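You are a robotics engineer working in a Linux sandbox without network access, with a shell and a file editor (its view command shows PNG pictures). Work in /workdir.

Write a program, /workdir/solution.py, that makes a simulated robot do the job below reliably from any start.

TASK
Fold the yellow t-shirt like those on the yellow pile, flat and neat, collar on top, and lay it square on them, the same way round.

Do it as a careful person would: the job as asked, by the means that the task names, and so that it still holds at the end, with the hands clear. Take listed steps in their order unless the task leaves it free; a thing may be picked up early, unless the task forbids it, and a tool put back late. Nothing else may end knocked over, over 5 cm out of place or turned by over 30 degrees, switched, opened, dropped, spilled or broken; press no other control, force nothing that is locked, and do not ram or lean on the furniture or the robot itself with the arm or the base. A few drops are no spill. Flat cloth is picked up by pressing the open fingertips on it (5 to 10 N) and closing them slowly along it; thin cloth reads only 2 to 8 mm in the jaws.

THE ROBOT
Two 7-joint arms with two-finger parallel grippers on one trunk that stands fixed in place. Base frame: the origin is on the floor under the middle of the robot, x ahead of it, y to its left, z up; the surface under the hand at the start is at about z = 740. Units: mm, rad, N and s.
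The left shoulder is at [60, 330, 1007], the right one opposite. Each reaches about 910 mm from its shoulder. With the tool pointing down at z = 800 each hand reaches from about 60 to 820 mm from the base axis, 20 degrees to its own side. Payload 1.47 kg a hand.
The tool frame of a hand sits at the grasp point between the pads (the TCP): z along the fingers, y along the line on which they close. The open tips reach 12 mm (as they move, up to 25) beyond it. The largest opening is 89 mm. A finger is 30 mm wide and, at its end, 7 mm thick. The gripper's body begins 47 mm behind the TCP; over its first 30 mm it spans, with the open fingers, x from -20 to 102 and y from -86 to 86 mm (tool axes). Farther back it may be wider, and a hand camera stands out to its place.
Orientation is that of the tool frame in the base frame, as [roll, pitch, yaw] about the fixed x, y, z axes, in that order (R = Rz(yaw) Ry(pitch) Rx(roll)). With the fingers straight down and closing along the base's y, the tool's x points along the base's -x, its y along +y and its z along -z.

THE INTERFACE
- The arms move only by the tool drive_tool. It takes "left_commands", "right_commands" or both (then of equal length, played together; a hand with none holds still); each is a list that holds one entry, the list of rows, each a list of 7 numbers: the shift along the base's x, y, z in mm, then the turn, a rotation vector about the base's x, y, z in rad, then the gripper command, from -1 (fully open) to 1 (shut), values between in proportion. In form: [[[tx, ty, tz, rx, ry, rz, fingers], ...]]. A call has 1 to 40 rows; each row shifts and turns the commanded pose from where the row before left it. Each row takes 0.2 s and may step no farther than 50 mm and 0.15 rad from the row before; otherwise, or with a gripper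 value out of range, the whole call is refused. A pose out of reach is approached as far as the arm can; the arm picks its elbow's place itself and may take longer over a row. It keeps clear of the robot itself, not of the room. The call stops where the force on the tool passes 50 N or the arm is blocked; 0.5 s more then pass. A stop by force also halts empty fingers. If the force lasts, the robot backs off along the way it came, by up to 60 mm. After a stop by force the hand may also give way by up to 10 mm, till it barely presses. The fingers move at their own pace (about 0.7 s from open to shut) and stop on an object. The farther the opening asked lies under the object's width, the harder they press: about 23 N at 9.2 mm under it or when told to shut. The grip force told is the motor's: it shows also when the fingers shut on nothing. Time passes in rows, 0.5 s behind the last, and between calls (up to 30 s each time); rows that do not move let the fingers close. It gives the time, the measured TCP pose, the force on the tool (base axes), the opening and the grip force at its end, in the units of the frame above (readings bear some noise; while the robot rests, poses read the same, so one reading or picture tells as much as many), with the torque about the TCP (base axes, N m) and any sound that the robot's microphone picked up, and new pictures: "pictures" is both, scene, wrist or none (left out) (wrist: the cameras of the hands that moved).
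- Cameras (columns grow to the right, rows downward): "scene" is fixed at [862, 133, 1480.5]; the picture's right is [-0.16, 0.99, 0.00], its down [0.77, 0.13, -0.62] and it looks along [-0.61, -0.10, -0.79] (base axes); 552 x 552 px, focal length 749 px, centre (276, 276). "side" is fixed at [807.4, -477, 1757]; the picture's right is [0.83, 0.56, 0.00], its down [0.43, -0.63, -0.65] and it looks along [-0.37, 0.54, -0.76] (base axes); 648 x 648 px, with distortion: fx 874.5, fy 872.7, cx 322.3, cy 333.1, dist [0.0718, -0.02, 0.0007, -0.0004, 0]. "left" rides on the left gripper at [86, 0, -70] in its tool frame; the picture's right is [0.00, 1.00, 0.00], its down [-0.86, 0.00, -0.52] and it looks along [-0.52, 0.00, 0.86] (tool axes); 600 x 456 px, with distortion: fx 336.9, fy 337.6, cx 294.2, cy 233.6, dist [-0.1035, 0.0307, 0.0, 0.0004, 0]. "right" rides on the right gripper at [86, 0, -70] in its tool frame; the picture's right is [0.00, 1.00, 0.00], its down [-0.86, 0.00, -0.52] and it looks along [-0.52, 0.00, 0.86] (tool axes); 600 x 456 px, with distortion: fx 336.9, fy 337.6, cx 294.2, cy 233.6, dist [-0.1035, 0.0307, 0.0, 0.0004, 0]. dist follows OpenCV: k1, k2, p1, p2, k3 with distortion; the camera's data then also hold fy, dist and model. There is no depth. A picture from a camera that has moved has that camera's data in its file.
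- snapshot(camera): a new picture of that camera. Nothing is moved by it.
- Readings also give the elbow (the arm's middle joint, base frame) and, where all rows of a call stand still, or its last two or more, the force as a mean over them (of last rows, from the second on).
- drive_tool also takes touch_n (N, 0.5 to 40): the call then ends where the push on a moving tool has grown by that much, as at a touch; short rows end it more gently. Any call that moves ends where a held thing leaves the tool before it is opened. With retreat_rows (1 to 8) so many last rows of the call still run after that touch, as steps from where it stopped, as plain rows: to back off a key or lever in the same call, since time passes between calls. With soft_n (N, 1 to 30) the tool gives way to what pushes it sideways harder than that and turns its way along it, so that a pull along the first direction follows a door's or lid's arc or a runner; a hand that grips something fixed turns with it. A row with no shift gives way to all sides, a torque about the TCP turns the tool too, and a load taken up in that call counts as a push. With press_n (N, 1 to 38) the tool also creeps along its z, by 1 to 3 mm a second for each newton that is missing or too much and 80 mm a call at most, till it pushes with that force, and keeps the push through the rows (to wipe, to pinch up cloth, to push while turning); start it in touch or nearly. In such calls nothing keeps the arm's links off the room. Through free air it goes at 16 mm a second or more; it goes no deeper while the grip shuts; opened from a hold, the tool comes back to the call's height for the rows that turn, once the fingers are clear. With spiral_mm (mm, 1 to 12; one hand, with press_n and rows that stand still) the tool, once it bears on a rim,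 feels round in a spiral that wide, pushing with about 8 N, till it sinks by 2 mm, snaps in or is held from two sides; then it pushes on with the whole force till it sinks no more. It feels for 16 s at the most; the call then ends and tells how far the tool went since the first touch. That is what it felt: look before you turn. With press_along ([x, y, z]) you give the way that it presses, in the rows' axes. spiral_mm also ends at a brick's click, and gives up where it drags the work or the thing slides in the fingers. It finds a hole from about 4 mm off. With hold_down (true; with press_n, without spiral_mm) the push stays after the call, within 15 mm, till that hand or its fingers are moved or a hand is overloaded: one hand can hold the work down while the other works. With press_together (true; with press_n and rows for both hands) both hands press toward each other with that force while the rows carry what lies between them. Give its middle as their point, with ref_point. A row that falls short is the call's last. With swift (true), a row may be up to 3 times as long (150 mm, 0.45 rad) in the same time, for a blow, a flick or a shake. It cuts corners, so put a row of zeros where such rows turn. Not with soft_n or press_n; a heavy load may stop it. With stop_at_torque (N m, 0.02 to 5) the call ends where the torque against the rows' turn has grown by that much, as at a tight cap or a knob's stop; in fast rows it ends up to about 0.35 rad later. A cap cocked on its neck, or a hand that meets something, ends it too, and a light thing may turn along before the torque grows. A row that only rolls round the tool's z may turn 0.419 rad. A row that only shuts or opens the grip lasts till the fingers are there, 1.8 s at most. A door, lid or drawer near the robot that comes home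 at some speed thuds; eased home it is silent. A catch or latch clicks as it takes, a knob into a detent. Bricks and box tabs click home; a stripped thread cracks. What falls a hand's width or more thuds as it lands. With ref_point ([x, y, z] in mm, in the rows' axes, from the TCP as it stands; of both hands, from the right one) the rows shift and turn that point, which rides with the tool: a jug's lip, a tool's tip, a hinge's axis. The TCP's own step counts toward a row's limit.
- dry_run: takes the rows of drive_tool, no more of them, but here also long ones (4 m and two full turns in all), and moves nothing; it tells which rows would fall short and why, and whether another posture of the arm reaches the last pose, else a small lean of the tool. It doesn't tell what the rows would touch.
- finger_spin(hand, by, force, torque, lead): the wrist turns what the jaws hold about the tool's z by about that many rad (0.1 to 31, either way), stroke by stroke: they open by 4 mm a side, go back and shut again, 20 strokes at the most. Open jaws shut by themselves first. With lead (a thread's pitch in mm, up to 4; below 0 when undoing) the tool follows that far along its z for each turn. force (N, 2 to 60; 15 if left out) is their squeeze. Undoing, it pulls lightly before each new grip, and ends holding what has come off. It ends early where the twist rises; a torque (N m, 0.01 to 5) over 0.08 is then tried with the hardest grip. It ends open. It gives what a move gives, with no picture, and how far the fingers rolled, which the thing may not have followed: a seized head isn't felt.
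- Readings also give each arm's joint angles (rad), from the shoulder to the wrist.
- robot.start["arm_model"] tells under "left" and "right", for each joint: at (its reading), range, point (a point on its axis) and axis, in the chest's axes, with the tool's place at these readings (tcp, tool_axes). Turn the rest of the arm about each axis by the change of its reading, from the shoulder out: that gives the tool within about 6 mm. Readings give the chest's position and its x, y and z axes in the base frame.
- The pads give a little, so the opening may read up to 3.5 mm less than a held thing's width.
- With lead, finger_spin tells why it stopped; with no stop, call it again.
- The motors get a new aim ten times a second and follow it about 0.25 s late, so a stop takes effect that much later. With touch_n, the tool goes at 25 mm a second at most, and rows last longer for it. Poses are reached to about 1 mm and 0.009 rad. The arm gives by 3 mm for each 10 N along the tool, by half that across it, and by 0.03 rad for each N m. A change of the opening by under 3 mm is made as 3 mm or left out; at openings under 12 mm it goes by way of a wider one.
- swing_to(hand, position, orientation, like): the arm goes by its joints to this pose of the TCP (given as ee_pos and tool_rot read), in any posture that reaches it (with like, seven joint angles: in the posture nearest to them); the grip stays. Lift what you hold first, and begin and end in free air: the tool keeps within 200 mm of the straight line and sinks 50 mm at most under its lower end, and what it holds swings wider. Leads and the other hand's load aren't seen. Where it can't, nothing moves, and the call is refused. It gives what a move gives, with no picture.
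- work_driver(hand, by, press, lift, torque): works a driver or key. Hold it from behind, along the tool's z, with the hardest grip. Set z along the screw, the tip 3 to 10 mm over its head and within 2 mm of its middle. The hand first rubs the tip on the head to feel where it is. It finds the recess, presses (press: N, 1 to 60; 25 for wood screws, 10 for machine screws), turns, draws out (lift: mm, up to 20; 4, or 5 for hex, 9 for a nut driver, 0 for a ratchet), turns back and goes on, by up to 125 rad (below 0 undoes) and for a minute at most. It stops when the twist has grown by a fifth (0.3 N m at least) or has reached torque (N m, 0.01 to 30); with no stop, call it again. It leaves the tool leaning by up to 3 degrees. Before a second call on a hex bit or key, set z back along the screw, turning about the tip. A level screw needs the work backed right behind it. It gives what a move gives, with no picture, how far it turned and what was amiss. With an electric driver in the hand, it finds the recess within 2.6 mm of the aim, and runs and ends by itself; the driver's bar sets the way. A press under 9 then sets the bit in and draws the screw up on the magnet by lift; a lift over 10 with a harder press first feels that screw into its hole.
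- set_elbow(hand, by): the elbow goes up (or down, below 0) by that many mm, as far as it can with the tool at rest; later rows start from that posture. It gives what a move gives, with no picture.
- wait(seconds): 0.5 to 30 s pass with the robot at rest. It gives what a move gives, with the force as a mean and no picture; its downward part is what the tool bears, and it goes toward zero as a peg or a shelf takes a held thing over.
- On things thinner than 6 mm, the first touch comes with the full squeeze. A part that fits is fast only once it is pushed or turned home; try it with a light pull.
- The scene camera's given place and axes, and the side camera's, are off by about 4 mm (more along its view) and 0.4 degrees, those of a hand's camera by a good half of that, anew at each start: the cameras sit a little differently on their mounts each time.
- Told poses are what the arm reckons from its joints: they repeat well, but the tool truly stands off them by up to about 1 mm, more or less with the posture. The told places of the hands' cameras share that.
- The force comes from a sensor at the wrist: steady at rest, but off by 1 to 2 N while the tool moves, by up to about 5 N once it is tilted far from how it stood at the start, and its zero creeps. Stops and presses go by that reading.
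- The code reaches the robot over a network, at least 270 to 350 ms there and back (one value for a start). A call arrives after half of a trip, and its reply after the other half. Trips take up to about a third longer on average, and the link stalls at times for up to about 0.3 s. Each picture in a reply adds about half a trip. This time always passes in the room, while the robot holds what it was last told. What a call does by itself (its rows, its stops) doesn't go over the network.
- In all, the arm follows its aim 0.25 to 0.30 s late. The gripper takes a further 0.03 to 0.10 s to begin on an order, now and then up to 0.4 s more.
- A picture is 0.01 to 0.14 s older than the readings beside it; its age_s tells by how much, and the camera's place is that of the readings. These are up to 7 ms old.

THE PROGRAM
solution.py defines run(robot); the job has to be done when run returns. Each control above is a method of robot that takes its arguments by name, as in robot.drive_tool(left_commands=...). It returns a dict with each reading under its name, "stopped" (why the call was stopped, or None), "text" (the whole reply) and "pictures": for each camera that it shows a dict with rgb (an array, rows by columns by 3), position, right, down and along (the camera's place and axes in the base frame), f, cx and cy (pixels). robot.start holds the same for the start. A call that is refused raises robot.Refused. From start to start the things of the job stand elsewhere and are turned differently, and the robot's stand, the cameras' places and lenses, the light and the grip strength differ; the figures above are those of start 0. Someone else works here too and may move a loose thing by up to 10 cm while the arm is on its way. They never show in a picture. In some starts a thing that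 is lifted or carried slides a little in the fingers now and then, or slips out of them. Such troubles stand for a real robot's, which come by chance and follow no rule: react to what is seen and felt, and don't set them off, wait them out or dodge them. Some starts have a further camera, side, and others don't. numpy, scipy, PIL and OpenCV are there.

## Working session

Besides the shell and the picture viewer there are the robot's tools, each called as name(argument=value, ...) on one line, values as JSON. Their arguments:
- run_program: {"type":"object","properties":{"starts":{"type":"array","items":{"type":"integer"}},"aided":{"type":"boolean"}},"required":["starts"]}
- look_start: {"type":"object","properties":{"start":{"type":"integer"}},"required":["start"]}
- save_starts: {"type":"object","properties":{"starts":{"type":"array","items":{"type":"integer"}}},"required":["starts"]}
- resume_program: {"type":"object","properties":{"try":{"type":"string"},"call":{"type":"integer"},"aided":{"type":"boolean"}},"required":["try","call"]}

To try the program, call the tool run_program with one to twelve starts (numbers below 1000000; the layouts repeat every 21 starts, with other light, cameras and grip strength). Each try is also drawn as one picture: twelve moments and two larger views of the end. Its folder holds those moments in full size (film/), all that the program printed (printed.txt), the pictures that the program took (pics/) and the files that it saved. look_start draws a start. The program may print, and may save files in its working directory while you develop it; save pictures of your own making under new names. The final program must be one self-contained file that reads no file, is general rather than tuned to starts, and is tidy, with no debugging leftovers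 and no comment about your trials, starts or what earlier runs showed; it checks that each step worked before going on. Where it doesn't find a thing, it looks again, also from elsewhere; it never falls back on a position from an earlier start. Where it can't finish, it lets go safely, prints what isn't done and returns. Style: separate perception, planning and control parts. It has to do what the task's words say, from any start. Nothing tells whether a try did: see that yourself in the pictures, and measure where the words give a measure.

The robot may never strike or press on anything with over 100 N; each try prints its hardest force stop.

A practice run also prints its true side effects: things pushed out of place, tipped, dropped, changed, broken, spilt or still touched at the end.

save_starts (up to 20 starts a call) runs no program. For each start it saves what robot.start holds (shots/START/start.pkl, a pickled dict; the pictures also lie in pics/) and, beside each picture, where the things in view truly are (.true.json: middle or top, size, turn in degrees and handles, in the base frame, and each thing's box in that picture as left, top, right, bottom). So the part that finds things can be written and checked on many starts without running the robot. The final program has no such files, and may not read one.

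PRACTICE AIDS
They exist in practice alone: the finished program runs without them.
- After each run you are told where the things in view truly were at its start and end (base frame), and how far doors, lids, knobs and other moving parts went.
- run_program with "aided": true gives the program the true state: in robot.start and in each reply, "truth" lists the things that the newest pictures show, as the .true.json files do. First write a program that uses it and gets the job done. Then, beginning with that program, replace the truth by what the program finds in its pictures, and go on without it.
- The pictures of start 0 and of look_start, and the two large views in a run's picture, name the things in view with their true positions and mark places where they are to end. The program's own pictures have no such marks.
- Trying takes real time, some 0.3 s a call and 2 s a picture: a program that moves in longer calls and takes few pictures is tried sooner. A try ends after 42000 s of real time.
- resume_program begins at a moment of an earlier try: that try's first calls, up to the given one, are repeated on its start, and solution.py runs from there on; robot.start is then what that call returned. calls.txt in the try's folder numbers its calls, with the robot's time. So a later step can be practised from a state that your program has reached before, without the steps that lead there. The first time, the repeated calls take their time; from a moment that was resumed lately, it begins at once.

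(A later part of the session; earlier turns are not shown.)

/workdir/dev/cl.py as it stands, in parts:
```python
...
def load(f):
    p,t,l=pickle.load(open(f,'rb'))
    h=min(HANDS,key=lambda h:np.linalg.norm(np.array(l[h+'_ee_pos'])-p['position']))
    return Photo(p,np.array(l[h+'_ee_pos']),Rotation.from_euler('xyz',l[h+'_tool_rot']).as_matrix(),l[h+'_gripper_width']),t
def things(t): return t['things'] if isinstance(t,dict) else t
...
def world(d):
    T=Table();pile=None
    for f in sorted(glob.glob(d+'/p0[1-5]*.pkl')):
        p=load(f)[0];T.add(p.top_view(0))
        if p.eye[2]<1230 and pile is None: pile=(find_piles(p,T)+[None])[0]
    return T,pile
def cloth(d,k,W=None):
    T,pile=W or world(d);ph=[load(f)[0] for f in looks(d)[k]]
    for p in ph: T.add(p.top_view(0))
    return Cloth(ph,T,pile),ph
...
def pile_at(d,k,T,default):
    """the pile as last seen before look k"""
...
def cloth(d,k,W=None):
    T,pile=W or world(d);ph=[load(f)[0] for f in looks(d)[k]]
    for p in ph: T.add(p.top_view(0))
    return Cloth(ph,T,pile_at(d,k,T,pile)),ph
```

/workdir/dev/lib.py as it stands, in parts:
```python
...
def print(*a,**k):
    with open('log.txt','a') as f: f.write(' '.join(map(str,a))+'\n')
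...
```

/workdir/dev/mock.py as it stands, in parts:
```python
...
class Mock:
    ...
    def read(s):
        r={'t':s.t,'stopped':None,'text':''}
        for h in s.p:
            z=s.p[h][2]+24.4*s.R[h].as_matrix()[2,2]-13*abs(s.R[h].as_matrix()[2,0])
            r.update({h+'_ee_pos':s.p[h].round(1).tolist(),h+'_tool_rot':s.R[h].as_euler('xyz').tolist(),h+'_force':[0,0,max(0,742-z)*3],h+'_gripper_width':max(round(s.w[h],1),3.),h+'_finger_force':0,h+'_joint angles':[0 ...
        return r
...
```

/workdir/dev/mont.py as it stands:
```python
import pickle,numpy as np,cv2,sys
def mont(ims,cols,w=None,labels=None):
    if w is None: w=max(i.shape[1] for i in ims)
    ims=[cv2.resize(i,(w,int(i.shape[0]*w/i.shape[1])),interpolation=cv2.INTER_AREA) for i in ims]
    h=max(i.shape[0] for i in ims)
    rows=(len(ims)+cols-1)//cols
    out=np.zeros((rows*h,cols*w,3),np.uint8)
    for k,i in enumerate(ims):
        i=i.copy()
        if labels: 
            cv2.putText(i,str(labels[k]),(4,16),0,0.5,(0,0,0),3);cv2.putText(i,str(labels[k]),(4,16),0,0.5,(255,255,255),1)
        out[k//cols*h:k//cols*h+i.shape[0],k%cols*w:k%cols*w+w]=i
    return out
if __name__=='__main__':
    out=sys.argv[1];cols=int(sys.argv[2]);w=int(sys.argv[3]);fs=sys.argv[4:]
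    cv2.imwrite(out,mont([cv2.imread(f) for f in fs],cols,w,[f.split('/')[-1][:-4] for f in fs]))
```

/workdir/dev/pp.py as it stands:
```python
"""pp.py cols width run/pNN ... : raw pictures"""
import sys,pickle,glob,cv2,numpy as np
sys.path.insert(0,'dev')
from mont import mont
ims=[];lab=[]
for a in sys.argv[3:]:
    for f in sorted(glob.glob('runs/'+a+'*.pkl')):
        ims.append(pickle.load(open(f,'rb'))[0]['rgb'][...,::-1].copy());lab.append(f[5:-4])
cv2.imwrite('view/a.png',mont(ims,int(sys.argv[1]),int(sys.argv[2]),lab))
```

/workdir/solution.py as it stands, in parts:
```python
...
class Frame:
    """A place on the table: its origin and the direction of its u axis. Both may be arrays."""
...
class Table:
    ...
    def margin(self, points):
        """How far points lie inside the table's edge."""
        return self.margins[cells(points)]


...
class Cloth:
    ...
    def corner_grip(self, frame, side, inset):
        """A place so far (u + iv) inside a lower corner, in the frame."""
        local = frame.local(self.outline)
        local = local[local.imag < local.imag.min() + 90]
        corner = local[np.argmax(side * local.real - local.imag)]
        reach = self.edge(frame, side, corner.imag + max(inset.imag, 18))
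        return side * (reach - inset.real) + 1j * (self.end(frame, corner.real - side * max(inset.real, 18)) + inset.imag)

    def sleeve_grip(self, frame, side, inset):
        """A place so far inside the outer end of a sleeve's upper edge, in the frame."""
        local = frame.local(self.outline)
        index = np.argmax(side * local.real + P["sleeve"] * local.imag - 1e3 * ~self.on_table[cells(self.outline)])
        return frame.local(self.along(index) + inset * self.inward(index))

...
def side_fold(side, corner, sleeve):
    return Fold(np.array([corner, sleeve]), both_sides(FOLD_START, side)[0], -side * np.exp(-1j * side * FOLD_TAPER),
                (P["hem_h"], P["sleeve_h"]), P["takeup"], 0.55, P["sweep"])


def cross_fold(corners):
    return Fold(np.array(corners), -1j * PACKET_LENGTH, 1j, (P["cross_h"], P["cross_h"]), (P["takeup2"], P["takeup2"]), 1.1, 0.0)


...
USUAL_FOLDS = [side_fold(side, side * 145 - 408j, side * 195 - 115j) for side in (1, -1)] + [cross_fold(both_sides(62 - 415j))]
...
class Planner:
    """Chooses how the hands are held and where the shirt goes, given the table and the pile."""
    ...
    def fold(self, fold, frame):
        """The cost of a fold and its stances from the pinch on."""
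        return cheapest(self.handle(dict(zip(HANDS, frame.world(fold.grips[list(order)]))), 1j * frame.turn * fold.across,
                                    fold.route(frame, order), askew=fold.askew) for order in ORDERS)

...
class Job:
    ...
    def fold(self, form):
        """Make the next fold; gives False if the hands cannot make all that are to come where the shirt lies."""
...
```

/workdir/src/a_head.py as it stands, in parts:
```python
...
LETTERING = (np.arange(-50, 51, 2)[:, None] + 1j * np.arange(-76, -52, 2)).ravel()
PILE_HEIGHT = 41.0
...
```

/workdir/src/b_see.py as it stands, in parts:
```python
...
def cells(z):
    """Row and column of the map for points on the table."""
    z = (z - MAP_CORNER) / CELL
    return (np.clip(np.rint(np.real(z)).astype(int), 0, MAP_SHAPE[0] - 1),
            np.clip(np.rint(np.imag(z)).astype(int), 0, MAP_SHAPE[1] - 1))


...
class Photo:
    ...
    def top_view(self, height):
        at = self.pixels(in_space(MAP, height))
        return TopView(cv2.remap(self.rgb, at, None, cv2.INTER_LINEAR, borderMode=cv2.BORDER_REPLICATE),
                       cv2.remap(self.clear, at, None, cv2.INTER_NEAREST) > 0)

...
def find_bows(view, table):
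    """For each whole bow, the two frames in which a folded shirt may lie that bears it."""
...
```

```bash
cd /workdir; cp /tmp/solution_022.py solution.py; cat > /tmp/t.py <<'E'
exec(open('dev/cl.py').read())
PINCH_OPEN=34.
for d,k,fr in [('runs/022_start54',22,None),('runs/022_start25',6,None),('runs/022_start40',6,None)]:
    W=world(d);txt=open(d+'/log.txt').read().split('\n')
    for i,l in enumerate(txt):
        if re.match(r'\s*folds .*inf',l):
            m=re.match(r'form F\[\((-?\d+),(-?\d+)\) (-?\d+)\] (\S+) (.*)',[x for x in txt[:i] if x.startswith('form')][-1])
            F=Frame(complex(int(m[1]),int(m[2])),np.exp(1j*np.radians(int(m[3]))))
            k=sum(bool(re.match(r'\s*> (look|lies_on_pile)\b',x)) for x in txt[:i])-1
            c,ph=cloth(d,k,W);T=W[0];pl=Planner(T,pile_at(d,k,T,W[1]));print(d,k,l,m[0])
            for sp in (0,12,24,36):
                if m[5]=='{}':
                    print(sp,[(np.round(F.world(c.corner_grip(F,s,13+(18+sp)*1j))),np.round(F.world(c.sleeve_grip(F,s,16))),T.margin(F.world(c.sleeve_grip(F,s,16))).round(),round(pl.fold(side_fold(s,c.corner_grip(F,s,13+(18+sp)*1j),c.sleeve_grip(F,s,16)),F)[0],2)) for s in (1,-1)], round(pl.fold(USUAL_FOLDS[-1],F)[0],2))
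                else:
                    for u in (17,12):
                        g=[c.corner_grip(F,s,u+(13+sp)*1j) for s in (1,-1)];print(sp,u,np.round(F.world(np.array(g))),round(pl.fold(cross_fold(g),F)[0],2))
E
python /tmp/t.py; grep -B4 "home F\[.* 106\]" runs/022_start54/log.txt | cut -c1-200
```

```text
runs/022_start54 22   folds [inf] form F[(375,151) 90] 434.17 [1, -1]
0 17 [796.+210.j 800.+100.j] inf
0 12 [796.+215.j 800. +95.j] inf
12 17 [784.+211.j 788. +99.j] 3.13
12 12 [784.+216.j 788. +94.j] 2.89
24 17 [772.+211.j 776. +97.j] 2.45
24 12 [772.+216.j 776. +92.j] 1.94
36 17 [760.+210.j 764. +96.j] 1.89
36 12 [760.+215.j 764. +91.j] 1.71
runs/022_start25 5   folds [inf 0.86] form F[(419,108) 83] 430.00 {}
0 [(np.complex128(851+197j), np.complex128(555+315j), np.float32(141.0), inf), (np.complex128(812-92j), np.complex128(498-94j), np.float32(83.0), np.float64(0.88))] 2.86
12 [(np.complex128(839+198j), np.complex128(555+315j), np.float32(141.0), inf), (np.complex128(800-92j), np.complex128(498-94j), np.float32(83.0), np.float64(0.79))] 2.86
24 [(np.complex128(828+199j), np.complex128(555+315j), np.float32(141.0), np.float64(2.93)), (np.complex128(788-91j), np.complex128(498-94j), np.float32(83.0), np.float64(0.69))] 2.86
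36 [(np.complex128(816+200j), np.complex128(555+315j), np.float32(141.0), np.float64(2.52)), (np.complex128(776-89j), np.complex128(498-94j), np.float32(83.0), np.float64(0.71))] 2.86
runs/022_start40 5   folds [inf inf] form F[(441,85) 85] 430.00 {}
0 [(np.complex128(863+186j), np.complex128(561+300j), np.float32(145.0), inf), (np.complex128(835-101j), np.complex128(508-115j), np.float32(91.0), inf)] 5.36
12 [(np.complex128(851+184j), np.complex128(561+300j), np.float32(145.0), inf), (np.complex128(823-103j), np.complex128(508-115j), np.float32(91.0), np.float64(1.23))] 5.36
24 [(np.complex128(839+184j), np.complex128(561+300j), np.float32(145.0), inf), (np.complex128(811-102j), np.complex128(508-115j), np.float32(91.0), np.float64(1.03))] 5.36
36 [(np.complex128(827+182j), np.complex128(561+300j), np.float32(145.0), inf), (np.complex128(799-100j), np.complex128(508-115j), np.float32(91.0), np.float64(0.97))] 5.36
    #566 drive11 t=1459.9/22285 l:[ 544.3   89.5 1086.8]F[-1.1  0.9  0.2]w88.8 J[ 1.   0.1  1.  -0.1] ey293 r:[ 357.3 -331.  1146.2]F[-1.5 -1.2  1.2]w88.8 J[-0.4 -0.3  1.6  0.4] ey-455  
    #567 drive1 t=1460.9/22285 l:[ 544.1   89.6 1085.6]F[-1.   0.5  0.1]w88.8 J[ 1.   0.1  1.  -0.1] ey293  
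    #568 snap p123_left open=0.28
  < find_pile True
  home F[(557,75) 106] F[(596,64) -77]
```

```bash
cd /workdir; cat > /tmp/t.py <<'E'
exec(open('dev/cl.py').read())
res=[]
for d in sorted(glob.glob('runs/022_*')+glob.glob('runs/020_*')):
    T,_=world(d);txt=open(d+'/log.txt').read().split('\n')
    fs=[next(x.split()[2] for x in txt[i:] if 'snap' in x) for i,l in enumerate(txt) if '> find_pile' in l]
    out=[]
    for f in fs[::3]+fs[-2:]:
        ph,t=load(f'{d}/{f}.pkl');view=ph.top_view(PILE_HEIGHT)
        tp=[x for x in things(t) if x['name'].startswith('folded')]
        for ways in find_bows(view,T):
            w=[np.percentile(view.warmth[cells(fr.world(LETTERING))],15) for fr in ways]
            fr=ways[int(np.argmin(w))];ref=np.median(view.warmth[view.yellow])
            err=np.degrees(np.angle(fr.turn/np.exp(1j*np.radians(tp[0]['yaw'])))) if tp else np.nan
            out.append('%s %.0f:%.2f/%.2f'%(f[:4].strip('_'),err,min(w)/ref,max(w)/ref))
    print(d[5:],' '.join(out))
E
python /tmp/t.py; python dev/pp.py 3 600 022_start54/p123 022_start54/p125 022_start36/p8[89] 022_start36/p9 2>/dev/null
```

```text
020_start21 p04 2:0.90/1.01 p15 1:0.95/1.07 p27 0:0.94/1.05 p37 2:0.94/1.05 p45 17:0.93/0.99 p46 16:0.92/0.99
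020_start24 p03 0:0.94/1.00 p03 152:-0.33/0.88 p03 154:-0.33/0.90 p15 152:-0.36/0.97 p15 1:0.96/1.02 p15 153:-0.36/0.98 p28 152:-0.34/0.90 p28 0:0.93/0.99 p28 153:-0.33/0.91 p38 1:0.99/1.06 p46 4:0.97/0.98 p47 3:0.96/0.97
020_start26 p03 1:0.89/0.99 p14 -0:0.93/1.07 p27 -0:0.89/1.01 p40 10:0.93/0.94 p39 9:0.93/0.95 p40 10:0.93/0.94
020_start31 p03 0:0.90/1.02 p14 0:0.95/1.06 p28 0:0.94/1.06 p44 1:0.91/1.00 p44 1:0.91/1.00 p45 0:0.90/1.00
020_start33 p03 0:0.89/1.00 p14 1:0.95/1.08 p27 0:0.91/1.02 p37 0:0.90/1.02 p50 1:0.95/1.07 p50 173:0.87/0.95 p59 1:0.94/1.06 p61 -0:0.94/1.06 p63 1:0.94/1.06
020_start39 p03 0:0.91/1.00 p13 -0:0.94/1.04 p27 -0:0.93/1.03 p42 -0:0.95/1.05 p56 0:0.94/1.04 p60 -1:0.95/1.05 p63 -0:0.90/1.00
022_start25 p03 -1:0.90/1.02 p13 0:0.95/1.05 p25 -0:0.96/1.07 p37 0:0.93/1.04 p50 1:0.91/0.97 p49 -0:0.93/0.99 p50 1:0.91/0.97
022_start34 p03 2:0.90/1.01 p15 1:0.92/1.04 p27 1:0.94/1.05 p39 1:0.94/1.05 p51 1:0.92/1.04 p64 1:0.92/1.03 p80 1:0.93/1.04 p92 1:0.95/1.06 p105 1:0.91/1.02 p101 2:0.91/1.03 p105 1:0.91/1.02
022_start35 p03 1:0.88/1.00 p11 -0:0.93/1.05 p11 -138:0.85/0.86 p25 -0:0.96/1.07 p39 1:0.91/1.02 p52 -0:0.96/1.08 p65 -0:0.90/1.01 p81 -0:0.94/1.06 p95 -1:0.95/1.07 p112 2:0.92/0.97 p112 2:0.92/0.97 p113 2:0.91/0.97
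022_start36 p03 2:0.95/1.05 p11 1:0.95/1.04 p24 1:0.99/1.09 p37 2:0.94/1.04 p49 1:0.95/1.05 p62 1:0.95/1.05 p74 1:0.96/1.07 p90 -3:0.93/1.03 p90 -3:0.93/1.03 p91 -2:0.95/1.02
022_start40 p03 1:0.89/1.00 p14 1:0.92/1.02 p27 0:0.95/1.05 p39 1:0.91/1.01 p52 0:0.91/0.95 p51 -0:0.93/0.98 p52 0:0.91/0.95
022_start54 p03 1:0.95/0.98 p14 1:1.05/1.10 p26 1:0.95/1.01 p42 2:1.01/1.05 p54 1:1.08/1.15 p67 1:1.01/1.06 p83 1:1.03/1.07 p95 -0:0.98/1.02 p109 1:1.01/1.07 p119 2:0.97/1.04 p125 1:0.95/0.97 p123 162:-0.31/1.03 p123 -179:0.93/0.93 p123 165:-0.31/1.02 p125 1:0.95/0.97
```

View /workdir/view/a.png

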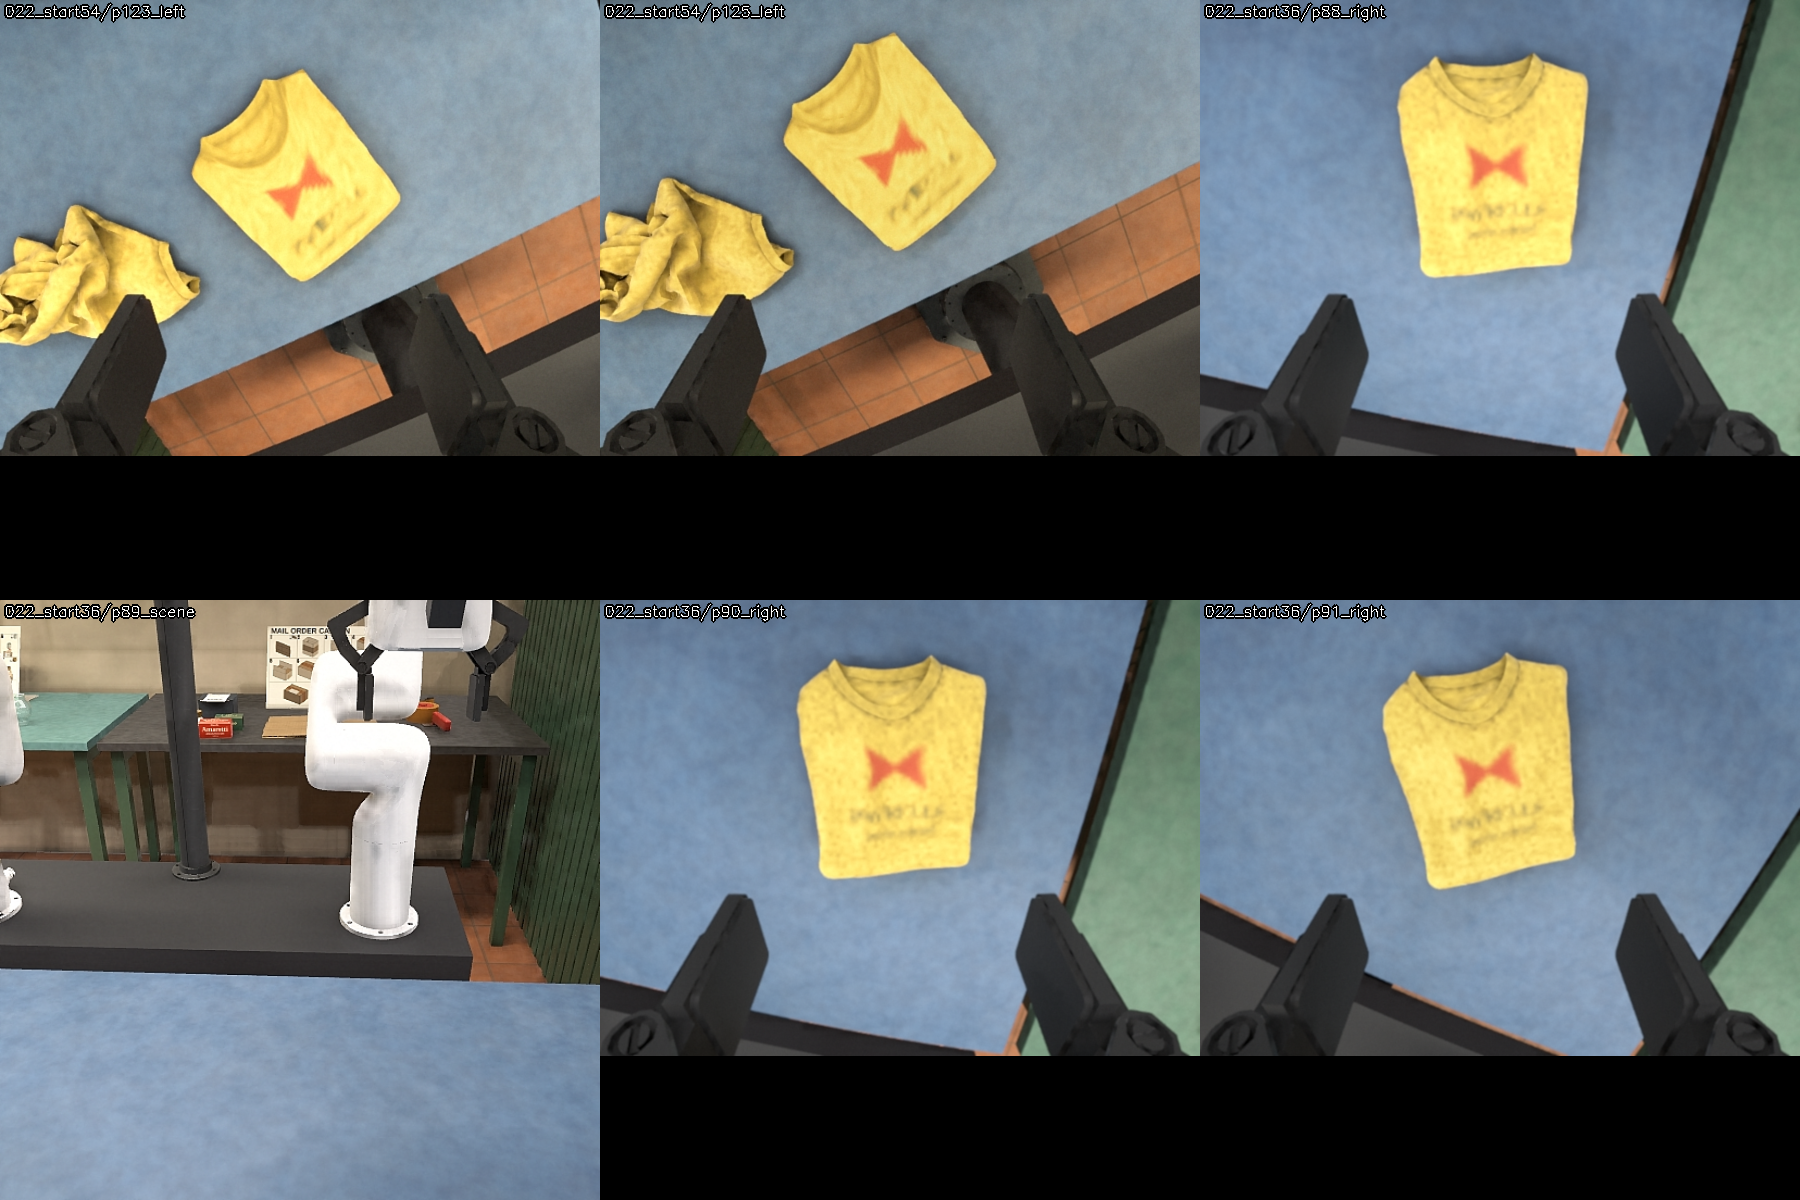

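```bash
cd /workdir; wc -l src/*; cat src/a_head* src/b_see*
```

```text
  129 src/a_head.py
  420 src/b_see.py
  548 src/c_plan.py
  191 src/d_ctrl.py
  398 src/e_job.py
 1686 total
"""Spread the crumpled t-shirt, fold it like those on the pile and lay it on them.

Points on the table are complex numbers, x + iy in the base frame, in mm.
A shirt's own frame has u across it and v towards its collar, written u + iv.
"""
from contextlib import suppress
from dataclasses import dataclass, replace
from itertools import permutations, product

import cv2
import numpy as np
from scipy import ndimage
from scipy.spatial import cKDTree
from scipy.spatial.distance import cdist
from scipy.spatial.transform import Rotation

P = dict(extra=50, end=12, sleeve=0.7, takeup=(16.0, 24.0), takeup2=54.0, tension=3.0, hem_h=16.0, sleeve_h=24.0, cross_h=30.0,
         spine_h=24.0, still=5, shut=7, sweep=40.0, fold_inset=13.0, spine_open=44.0, rounds=11, pace=25, slack=6.0,
         tip_open=40.0, rise=1.0, chunk=10, start_h=10.0, sink=17.0)
HANDS = ("left", "right")
TABLE_Z = 740.0

# Right half of the flat shirt's outline, from the middle of the neck to the middle of the hem.
HALF_SHIRT = np.array([-13j, 15 - 12j, 30 - 9j, 40 - 5.5j, 49 - 0.5j, 54, 58 - 2.5j, 64 - 8j, 72 - 12.5j, 90 - 20j,
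                       115 - 32j, 140 - 45j, 170 - 63j, 200 - 86j, 242 - 131j, 190 - 197j, 160 - 168j, 158 - 426j, -429j])
SHIRT_LENGTH = 430.0
HEM_HALF = 158.0

# A folded shirt of the pile, about its middle, and the red bow printed on it.
PILE_HALF = 92 + 112j
BOW_PLACE = -5.0 - 11.0j
BOW_AREA = 1450.0
LETTERING = (np.arange(-50, 51, 2)[:, None] + 1j * np.arange(-76, -52, 2)).ravel()
PILE_HEIGHT = 41.0

# The side folds run inward towards the hem, as narrow flaps would spring open while the folded shirt hangs.
FOLD_START, FOLD_TAPER = 94 - 20j, 0.044
# The folded shirt as it lies on the table. It gets longer by the cloth that is pinched up at its spine.
PACKET_LENGTH, PACKET_HEIGHT = 210.0, 33.0


class Setback(Exception):
    """A step did not work; the job goes on from a fresh look at the shirt."""


# ======================================================================================
# Geometry
# ======================================================================================

def unit(z):
    return z / np.maximum(np.abs(z), 1e-9)


def normed(vectors):
    return vectors / np.maximum(np.linalg.norm(vectors, axis=-1, keepdims=True), 1e-9)


def dot(a, b):
    return np.sum(a * b, -1, keepdims=True)


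def pairs(z):
    """Complex points as an array of (x, y)."""
    return np.stack([np.real(z), np.imag(z)], -1)


def in_space(z, height):
    """Complex points at a height over the table as an array of (x, y, z)."""
    return np.stack(np.broadcast_arrays(np.real(z), np.imag(z), TABLE_Z + height), -1)


def mirrored(z):
    """The same place on the other half of the shirt."""
    return -np.conj(z)


def box(half):
    """Corners of the rectangle about the origin that has this corner."""
    return np.array([half, mirrored(half), -half, np.conj(half)])


def resampled(line, step):
    """Evenly spaced points along a polyline."""
    run = np.concatenate([[0], np.cumsum(np.abs(np.diff(line)))])
    at = np.arange(0, run[-1], step)
    return np.interp(at, run, line.real) + 1j * np.interp(at, run, line.imag)


@dataclass
class Frame:
    """A place on the table: its origin and the direction of its u axis. Both may be arrays."""
    origin: complex
    turn: complex

    def world(self, local):
        return self.origin + self.turn * local

    def local(self, world):
        return (world - self.origin) / self.turn

    def each(self, local):
        """The world points (last axis) that these local points are in each of the frames."""
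        return np.expand_dims(self.origin, -1) + np.expand_dims(self.turn, -1) * local

    def __getitem__(self, index):
        return Frame(self.origin[index], self.turn[index])

    def off(self, other):
        """How far another frame lies from this one, and by how many rad it is turned."""
        return np.abs(other.origin - self.origin), np.abs(np.angle(other.turn / self.turn))

    def is_near(self, other, distance, angle):
        gap, askew = self.off(other)
        return (gap < distance) & (askew < angle)


def frame_grid(x, y, angles):
    x, y, angles = (a.ravel() for a in np.meshgrid(x, y, angles))
    return Frame(x + 1j * y, np.exp(1j * angles))


def best_frame(local, world, weight=None):
    """The frame that brings the local points nearest to the world points (over the last axis)."""
    weight = np.ones(np.shape(local)[-1]) if weight is None else weight
    a = np.average(local, -1, weight)
    b = np.average(world, -1, weight)
    turn = unit(np.sum(weight * np.conj(local - a[..., None]) * (world - b[..., None]), -1))
    return Frame(b - turn * a, turn)


# ======================================================================================
# Perception
# ======================================================================================

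CELL = 2.0
MAP_CORNER = 100 - 1000j
MAP_SHAPE = (550, 1000)
MAP = MAP_CORNER + CELL * (np.arange(MAP_SHAPE[0])[:, None] + 1j * np.arange(MAP_SHAPE[1]))
STEP = 2.0  # spacing of the points of an outline
HEAP_AREA = 70000.0  # an outline round less cloth than this tells nothing of its parts
SIDE_ROOM = 220.0  # free room over the next table, beyond the right end of this one


def cells(z):
    """Row and column of the map for points on the table."""
    z = (z - MAP_CORNER) / CELL
    return (np.clip(np.rint(np.real(z)).astype(int), 0, MAP_SHAPE[0] - 1),
            np.clip(np.rint(np.imag(z)).astype(int), 0, MAP_SHAPE[1] - 1))


def hull_mask(points):
    mask = np.zeros(MAP_SHAPE, np.uint8)
    corners = np.stack(cells(points)[::-1], -1).astype(np.int32)
    return cv2.fillConvexPoly(mask, cv2.convexHull(corners), 1) > 0


def morphed(mask, operation, size):
    shape = cv2.getStructuringElement(cv2.MORPH_ELLIPSE, (size, size))
    return cv2.morphologyEx(mask.astype(np.uint8), operation, shape) > 0


def depth_in(mask):
    """How far each cell lies inside the mask, in mm; below zero outside it."""
    inner = cv2.distanceTransform(mask.astype(np.uint8), cv2.DIST_L2, 5)
    outer = cv2.distanceTransform((~mask).astype(np.uint8), cv2.DIST_L2, 5)
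    return CELL * np.where(mask, inner - 0.5, 0.5 - outer)


def smoothed(values, mask, width):
    """A blur of the values that takes in only those within the mask."""
    return mask * cv2.GaussianBlur(values * mask, (0, 0), width) / np.maximum(cv2.GaussianBlur(1.0 * mask, (0, 0), width), 1e-3)


def blobs(mask, least_area):
    """Connected parts of a mask, the largest first."""
    count, labels, stats, _ = cv2.connectedComponentsWithStats(mask.astype(np.uint8))
    areas = stats[1:, cv2.CC_STAT_AREA] * CELL ** 2
    return [labels == i + 1 for i in np.argsort(-areas) if areas[i] >= least_area]


class Photo:
    """A hand camera's picture, which can be laid out on the map at any height over the table."""

    def __init__(self, picture, tcp, axes, opening):
        self.picture = picture
        self.eye = np.asarray(picture["position"], float)
        self.rgb = cv2.GaussianBlur(picture["rgb"].astype(np.float32), (0, 0), 0.7)
        self.clear = np.ones(self.rgb.shape[:2], np.uint8)
        tip = finger_reach(opening) + 3
        for side in (-1, 1):
            finger = [(x, side * (opening / 2 + y), z) for x in (-18, 18)
                      for y, z in ((-4, tip), (12, tip), (-4, -55), (48, -55), (48, -30))]
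            outline = cv2.convexHull(self.pixels(tcp + np.array(finger) @ axes.T).astype(np.int32))
            cv2.fillConvexPoly(self.clear, outline, 0)

    def pixels(self, points):
        p = self.picture
        ray = points - self.eye
        depth = np.maximum(ray @ p["along"], 1.0)
        x = np.clip(ray @ p["right"] / depth, -1.4, 1.4)
        y = np.clip(ray @ p["down"] / depth, -1.4, 1.4)
        k1, k2, p1, p2, k3 = p.get("dist", np.zeros(5))
        r2 = x * x + y * y
        gain = 1 + r2 * (k1 + r2 * (k2 + r2 * k3))
        column = p["f"] * (x * gain + 2 * p1 * x * y + p2 * (r2 + 2 * x * x)) + p["cx"]
        row = p.get("fy", p["f"]) * (y * gain + p1 * (r2 + 2 * y * y) + 2 * p2 * x * y) + p["cy"]
        return np.stack([column, row], -1).astype(np.float32)

    def top_view(self, height):
        at = self.pixels(in_space(MAP, height))
        return TopView(cv2.remap(self.rgb, at, None, cv2.INTER_LINEAR, borderMode=cv2.BORDER_REPLICATE),
                       cv2.remap(self.clear, at, None, cv2.INTER_NEAREST) > 0)

    def hidden_by(self, corners, height):
        """The part of the table that a block with these corners covers or hides."""
        foot = self.eye[0] + 1j * self.eye[1]
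        above = self.eye[2] - TABLE_Z
        return hull_mask(np.concatenate([corners, foot + (corners - foot) * above / (above - height)]))


class TopView:
    """Colours on the map, sorted into yellow cloth, red print and blue table."""

    def __init__(self, rgb, seen):
        self.rgb, self.seen = rgb, seen
        r, g, b = np.moveaxis(rgb, -1, 0) + 1.0
        self.warmth = (r - b) / (r + b)
        warm = seen & (self.warmth > 0.15) & (r > 45)
        green = g / r
        yellowish = warm & (green > 0.72) & (green < 1.1)
        usual = min(np.median(green[yellowish]), 0.88) if yellowish.sum() > 2000 else 0.85
        self.yellow = warm & (green > 0.82 * usual) & (green < 1.1)
        self.red = warm & (green < 0.74 * usual)
        self.blue = seen & (self.warmth < -0.05) & (b > g) & (b > 45)


class Table:
    """The part of the table top that has been seen so far."""

    def __init__(self):
        self.top = np.zeros(MAP_SHAPE, bool)
        self.margins = np.zeros(MAP_SHAPE)
        self.front = 0.0
        self.walls = -500.0, 500.0  # as far as is known, the room may end there

    def add(self, view):
        for part in blobs(morphed(view.blue, cv2.MORPH_OPEN, 11), 60000)[:1]:
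            self.top = hull_mask(MAP[morphed(self.top | part, cv2.MORPH_GRADIENT, 3) & (self.top | part)])
            self.margins = depth_in(self.top)
            points = MAP[self.top]
            self.front = points.real.min()
            self.walls = min(points.imag.min() - SIDE_ROOM, self.walls[0]), max(points.imag.max(), self.walls[1])

    def off_walls(self, points):
        return np.minimum(np.imag(points) - self.walls[0], self.walls[1] - np.imag(points))

    def margin(self, points):
        """How far points lie inside the table's edge."""
        return self.margins[cells(points)]


def find_bows(view, table):
    """For each whole bow, the two frames in which a folded shirt may lie that bears it."""
    found = []
    for bow in blobs(morphed(view.red & table.top, cv2.MORPH_CLOSE, 3), 0.7 * BOW_AREA):
        points = MAP[bow]
        if len(points) * CELL ** 2 > 1.35 * BOW_AREA or not view.seen[morphed(bow, cv2.MORPH_DILATE, 5)].all():
            continue
        across = np.sqrt(unit(np.mean((points - points.mean()) ** 2)))
        found.append([Frame(points.mean() - turn * BOW_PLACE, turn) for turn in (across, -across)])
    return found


def find_piles(photo, table):
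    """Frames of all that looks like the pile: a bow with lettering below it on a rectangle of cloth."""
    view = photo.top_view(PILE_HEIGHT)
    frames = [min(ways, key=lambda frame: np.percentile(view.warmth[cells(frame.world(LETTERING))], 15))
              for ways in find_bows(view, table) if all(view.seen[cells(frame.world(LETTERING))].mean() > 0.9 for frame in ways)]
    return [frame for frame in frames if view.blue[cells(frame.world(0.75 * PILE_RIM))].mean() < 0.03
            and view.yellow[cells(frame.world(1.35 * PILE_RIM))].mean() < 0.45]


def find_top(photo, table, pile):
    """The frame of the shirt that lies face up on the pile, as its bow tells it; or None."""
    frames = (frame for ways in find_bows(photo.top_view(PILE_HEIGHT + PACKET_HEIGHT), table) for frame in ways)
    return next((frame for frame in frames if frame.is_near(pile, 150, np.pi / 2)), None)


def overhang(photo, table, pile, allowed):
    """The area of the cloth on the pile that reaches farther than allowed beyond the pile's edges."""
    yellow = morphed(photo.top_view(0).yellow & table.top, cv2.MORPH_OPEN, 3)
    room = photo.hidden_by(pile.world(box(PILE_HALF + allowed * (1 + 1j))), PILE_HEIGHT + PACKET_HEIGHT)
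    return sum((part & ~room).sum() * CELL ** 2 for part in blobs(yellow, 6000) if (part & room).any())


@dataclass
class Form:
    """A shirt that lies square, flat or on its way to being folded."""
    frame: Frame
    length: float
    folded: tuple  # the sides (1 or -1) that are folded in

    @property
    def doubled(self):
        return self.length < 0.75 * SHIRT_LENGTH


class Cloth:
    """The loose shirt as it lies on the table, from one or more pictures."""

    def __init__(self, photos, table, pile):
        cloth, red, known, behind_pile = (np.zeros(MAP_SHAPE, bool) for _ in range(4))
        light = np.zeros(MAP_SHAPE)
        self.pile_corners = pile.world(box(PILE_HALF + 12 + 12j))
        self.on_table = table.margins > 12
        for photo in photos:
            view = photo.top_view(4.0)
            hidden = photo.hidden_by(self.pile_corners, PILE_HEIGHT)
            new = view.seen & ~hidden & ~known
            cloth |= new & view.yellow
            red |= new & view.red & self.on_table
            light[new] = np.log(view.rgb[new].sum(-1) + 1) - np.log(np.median(view.rgb[view.yellow].sum(-1)) if view.yellow.any() else 1)
            known |= new
            behind_pile |= hidden
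        parts = blobs(morphed(cloth & (table.margins > -40), cv2.MORPH_OPEN, 3), 6000)
        parts = [part for part in parts if table.top[part].mean() > 0.4]
        self.found = bool(parts)
        if not self.found:
            return
        self.mask = ndimage.binary_fill_holes(morphed(parts[0] | (red & hull_mask(MAP[parts[0]])), cv2.MORPH_CLOSE, 3))
        self.depths = depth_in(self.mask)
        self.area = self.mask.sum() * CELL ** 2
        self.middle = MAP[self.mask].mean()
        self.face_up = (red & self.mask).sum() * CELL ** 2 > 100
        self.unseen = MAP[morphed(self.mask, cv2.MORPH_DILATE, 5) & ~known & ~behind_pile]
        self.creases = MAP[np.abs(smoothed(light, self.depths > 6, 2) - smoothed(light, self.depths > 6, 8)) > 0.05]
        self.outline = self.traced()
        self.tree = cKDTree(pairs(self.outline))

    # ---- the outline

    def traced(self):
        """The outline, clockwise as seen from above."""
        contours, _ = cv2.findContours(self.mask.astype(np.uint8), cv2.RETR_EXTERNAL, cv2.CHAIN_APPROX_NONE)
        columns, rows = max(contours, key=len)[:, 0].T
        line = ndimage.gaussian_filter1d(MAP[rows, columns], 1.0, mode="wrap")
        if np.sum(np.imag(np.conj(line) * np.roll(line, -1))) > 0:
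            line = line[::-1]
        line = line + 0.5j * CELL * unit(np.roll(line, -1) - np.roll(line, 1))
        return resampled(np.append(line, line[0]), STEP)

    def depth(self, points):
        """How far points lie inside the outline."""
        return self.depths[cells(points)]

    def nearest(self, points):
        """Indices of the outline's points that are nearest to these."""
        return self.tree.query(pairs(points))[1]

    def onward(self, index, run):
        """The index of the outline's point so many mm farther clockwise."""
        return (index + np.rint(np.divide(run, STEP)).astype(int)) % len(self.outline)

    def along(self, index, run=0.0):
        """The outline's point so many mm clockwise from the one with this index."""
        return self.outline[self.onward(index, run)]

    def inward(self, index, span=16.0):
        """The direction into the cloth at a point of the outline."""
        return -1j * unit(self.along(index, span) - self.along(index, -span))

    def tips(self, least_bend=0.7):
        """Indices of the corners that stand out of the outline."""
        index = np.arange(len(self.outline))
        before, after = self.outline - self.along(index, -36), self.along(index, 36) - self.outline
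        bend = -np.angle(after / before)
        peaks = bend == ndimage.maximum_filter1d(bend, 25, mode="wrap")
        return index[peaks & (bend > least_bend)]

    def edge(self, frame, side, levels):
        """How far the cloth reaches to one side of a frame at these values of v."""
        local = frame.local(self.outline)
        near = np.abs(local.imag - np.asarray(levels)[..., None]) < 3
        return np.where(near, side * local.real, 0).max(-1)

    def end(self, frame, across):
        """The lowest v that the cloth reaches at these values of u."""
        return -self.edge(Frame(frame.origin, -1j * frame.turn), 1, across)

    # ---- the shirt's parts

    def settle(self, shape, frame):
        """Move a frame so that its shape lies on the outline; gives the misfit and the frame."""
        for _ in range(20):
            index = self.nearest(frame.world(shape))
            gaps = np.abs(self.along(index) - frame.world(shape))
            frame = best_frame(shape, self.along(index), 1 / (1 + (gaps / 6) ** 2))
        askew = np.angle(-1j * frame.turn * (shape[6:] - shape[:-6]) / self.inward(index[3:-3], 6))
        return float(np.sqrt(np.mean(gaps ** 2) + np.mean((10 * askew) ** 2))), frame

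    def matches(self, shape, most):
        """Frames that lay a stretch of the shirt's upper outline on this one, as (misfit, frame); the best first."""
        runs = self.along(np.arange(len(self.outline))[:, None], STEP * np.arange(len(shape)))
        frames = best_frame(shape, runs)
        rough = np.abs(frames.each(shape) - runs).mean(1)
        dips = np.flatnonzero(rough == ndimage.minimum_filter1d(rough, 15, mode="wrap"))
        fits = [self.settle(shape, frames[i]) for i in dips[np.argsort(rough[dips])[:8]]]
        return sorted((fit for fit in fits if fit[0] < most and self.depth(fit[1].world(CHEST)).min() > 0), key=lambda fit: fit[0])

    def neck(self, hem):
        """The index of the outline's point in the middle of the neck and the length of edge gathered beside it, or None.

        The neck is found by the collar, which may be gathered, or else by a shoulder with its sleeve.
        """
        if self.area < HEAP_AREA:
            return None

        def doubt(frame):
            if hem is None:
                return 0.0
            return -0.8 if abs(frame.origin - np.mean(hem) - 1j * SHIRT_LENGTH * unit(hem[0] - hem[1])) < 60 else 0.8

        for shapes in (COLLAR_SHAPES, SHOULDER_SHAPES):
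            fits = [(misfit + doubt(frame), frame, gathered) for shape, gathered in shapes for misfit, frame in self.matches(shape, 4.2)]
            misfit, frame, gathered = min(fits, key=lambda fit: fit[0], default=(np.inf, None, 0))
            if misfit < 3.4:
                return self.nearest(frame.world(HALF_SHAPE[0])), gathered
        return None

    def hem(self, other_than=()):
        """The hem's corners, right and left as seen with the collar upward, if the hem lies out in the open."""
        found = []
        tips = [tip for tip in self.tips() if all(abs(self.along(tip) - point) > 70 for point in other_than)]
        for first, second in product(tips, tips):
            right, left = self.along(first), self.along(second)
            run = STEP * ((second - first) % len(self.outline))
            if not 1.65 * HEM_HALF < abs(right - left) < 2.15 * HEM_HALF or run > 1.2 * abs(right - left):
                continue
            frame = Frame((right + left) / 2, unit(right - left))
            edge = frame.local(self.along(first, np.arange(0, run, 10))).imag
            up = np.arange(40, 170, 20)
            sides = np.append(frame.local(self.along(first, -up)), mirrored(frame.local(self.along(second, up))))
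            misfit = max(np.abs(edge).max(), 0.7 * np.abs(sides.real - abs(right - left) / 2).max())
            if misfit < 26 and sides.imag.min() > 15:
                found.append((misfit, right, left))
        return min(found, key=lambda hem: hem[0])[1:] if found else None

    # ---- how far the folding has come

    def form(self, meant):
        """The shirt's form, or None if it does not lie square.

        A fold looks like a tuck under the shirt, so only the folds of the form that was meant count.
        """
        if meant is not None:
            return self.folded_form(meant.frame, meant.folded)
        forms = [self.flat_form(collar) for _, collar in self.matches(COLLAR_SHAPE, 3.8)]
        return next((form for form in forms if form is not None), None)

    def length(self, frame):
        return -np.median(self.end(frame, np.arange(-60, 61, 15)))

    def lies_open(self, frame, side):
        """Whether one side of the trunk is spread out."""
        trunk = side * TRUNK_SIDE.real + 1j * TRUNK_SIDE.imag
        return self.depth(frame.world(trunk)).min() > -10 and self.edge(frame, side, [-280, -330, -380]).max() < HEM_HALF + 25

    def flat_form(self, collar):
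        hem = self.hem()
        if hem is None:
            return None
        frame = Frame(collar.origin, -1j * unit(collar.origin - np.mean(hem)))
        length = self.length(frame)
        askew = np.abs(np.angle(np.array([collar.turn, hem[0] - hem[1]]) / frame.turn)).max()
        width = sum(self.edge(frame, side, np.arange(-240, 15 - SHIRT_LENGTH, -20)) for side in (1, -1)).min()
        waviness = np.ptp(self.end(frame, np.arange(-130, 131, 10)))
        creases = frame.local(self.creases)
        creased = np.sum((np.abs(creases.real) < 125) & (creases.imag < -45) & (creases.imag > 30 - length)) * CELL ** 2
        note("flat", float(askew), float(length), float(width), float(waviness), float(creased))
        sleeves = min(self.edge(frame, side, -100) for side in (1, -1))
        # The hem tells the shirt's place better than the collar does, which may gape or droop.
        frame = Frame(frame.world(1j * (SHIRT_LENGTH - length)), frame.turn)
        if (askew < 0.12 and -10 < length - SHIRT_LENGTH < 18 and width > 2 * HEM_HALF - 14 and waviness < 20 and sleeves > 180
                and (creased < 3000 or self.face_up) and all(self.lies_open(frame, side) for side in (1, -1))):
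            return Form(frame, SHIRT_LENGTH, ())
        return None

    def folded_form(self, frame, sides):
        length = self.length(frame)
        levels = np.linspace(-50, 30 - length, 15)
        shown = levels > -PACKET_LENGTH
        offs = {side: self.edge(frame, side, levels) - FOLD_START.real - FOLD_TAPER * (levels - FOLD_START.imag) for side in sides}
        note("offs", float(length), *[off[::2].round().astype(int) for off in offs.values()])
        if abs(length - SHIRT_LENGTH) > 26 and (len(sides) < 2 or abs(length - PACKET_LENGTH) > 18):
            return None
        folded = tuple(side for side, off in offs.items()
                       if off[shown].min() > -23 and off.min() > -28 and off.max() < (20 if shown.all() else 14))
        if len(folded) == 2 and sum(offs.values())[shown].min() < -22:
            return None
        return Form(frame, length, folded) if all(side in folded or self.lies_open(frame, side) for side in (1, -1)) else None

    def middle_line(self, form):
        """The frame that runs midway between the sides of a folded shirt."""
        levels = np.linspace(-50, 30 - form.length, 15)
        slope, offset = np.polyfit(levels, (self.edge(form.frame, 1, levels) - self.edge(form.frame, -1, levels)) / 2, 1)
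        return Frame(form.frame.world(offset), form.frame.turn * np.exp(-1j * slope))

    # ---- where to take hold

    def inner_points(self):
        """Places all round the cloth, a little inside its edge."""
        index = np.arange(0, len(self.outline), max(len(self.outline) // 10, 1))
        return self.along(index) + 25 * self.inward(index)

    def corner_grip(self, frame, side, inset):
        """A place so far (u + iv) inside a lower corner, in the frame."""
        local = frame.local(self.outline)
        local = local[local.imag < local.imag.min() + 90]
        corner = local[np.argmax(side * local.real - local.imag)]
        reach = self.edge(frame, side, corner.imag + max(inset.imag, 18))
        return side * (reach - inset.real) + 1j * (self.end(frame, corner.real - side * max(inset.real, 18)) + inset.imag)

    def sleeve_grip(self, frame, side, inset):
        """A place so far inside the outer end of a sleeve's upper edge, in the frame."""
        local = frame.local(self.outline)
        index = np.argmax(side * local.real + P["sleeve"] * local.imag - 1e3 * ~self.on_table[cells(self.outline)])
        return frame.local(self.along(index) + inset * self.inward(index))

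    def still_at(self, photo, point):
        """Whether a closer picture shows the cloth about this point where it was."""
        view = photo.top_view(4.0)
        near = (np.abs(MAP - point) < 110) & self.on_table & ~photo.hidden_by(self.pile_corners, PILE_HEIGHT)
        changed = (view.blue & (self.depths > 14)) | (view.yellow & (self.depths < -26))
        return (near & changed).sum() * CELL ** 2 < 900


def both_halves(half):
    """A stretch of outline from the right half of it, which begins on the shirt's middle line."""
    return np.concatenate([mirrored(half[:0:-1]), half])


PILE_RIM = resampled(np.append(box(PILE_HALF), PILE_HALF), 4)
HALF_SHAPE = resampled(HALF_SHIRT, STEP)
COLLAR_SHAPE = both_halves(HALF_SHAPE[:43])
# Shapes by which the neck is found, each with the length of edge that is gathered up on either side of its middle.
COLLAR_SHAPES = [(both_halves(HALF_SHAPE[lost:43 + lost // 2] - HALF_SHAPE[lost].real), STEP * lost) for lost in (0, 4, 8)]
SHOULDER_SHAPES = [(HALF_SHAPE[12:185], 0.0), (mirrored(HALF_SHAPE[184:11:-1]), 0.0)]
CHEST = both_halves(np.array([-190j, 50 - 170j, 60 - 110j, 55 - 60j]))
TRUNK_SIDE = np.array([-15j, 50 - 3j, 90 - 21j, 120 - 38j, 138 - 80j, 142 - 170j, 140 - 250j, 138 - 330j, 130 - 395j])
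```

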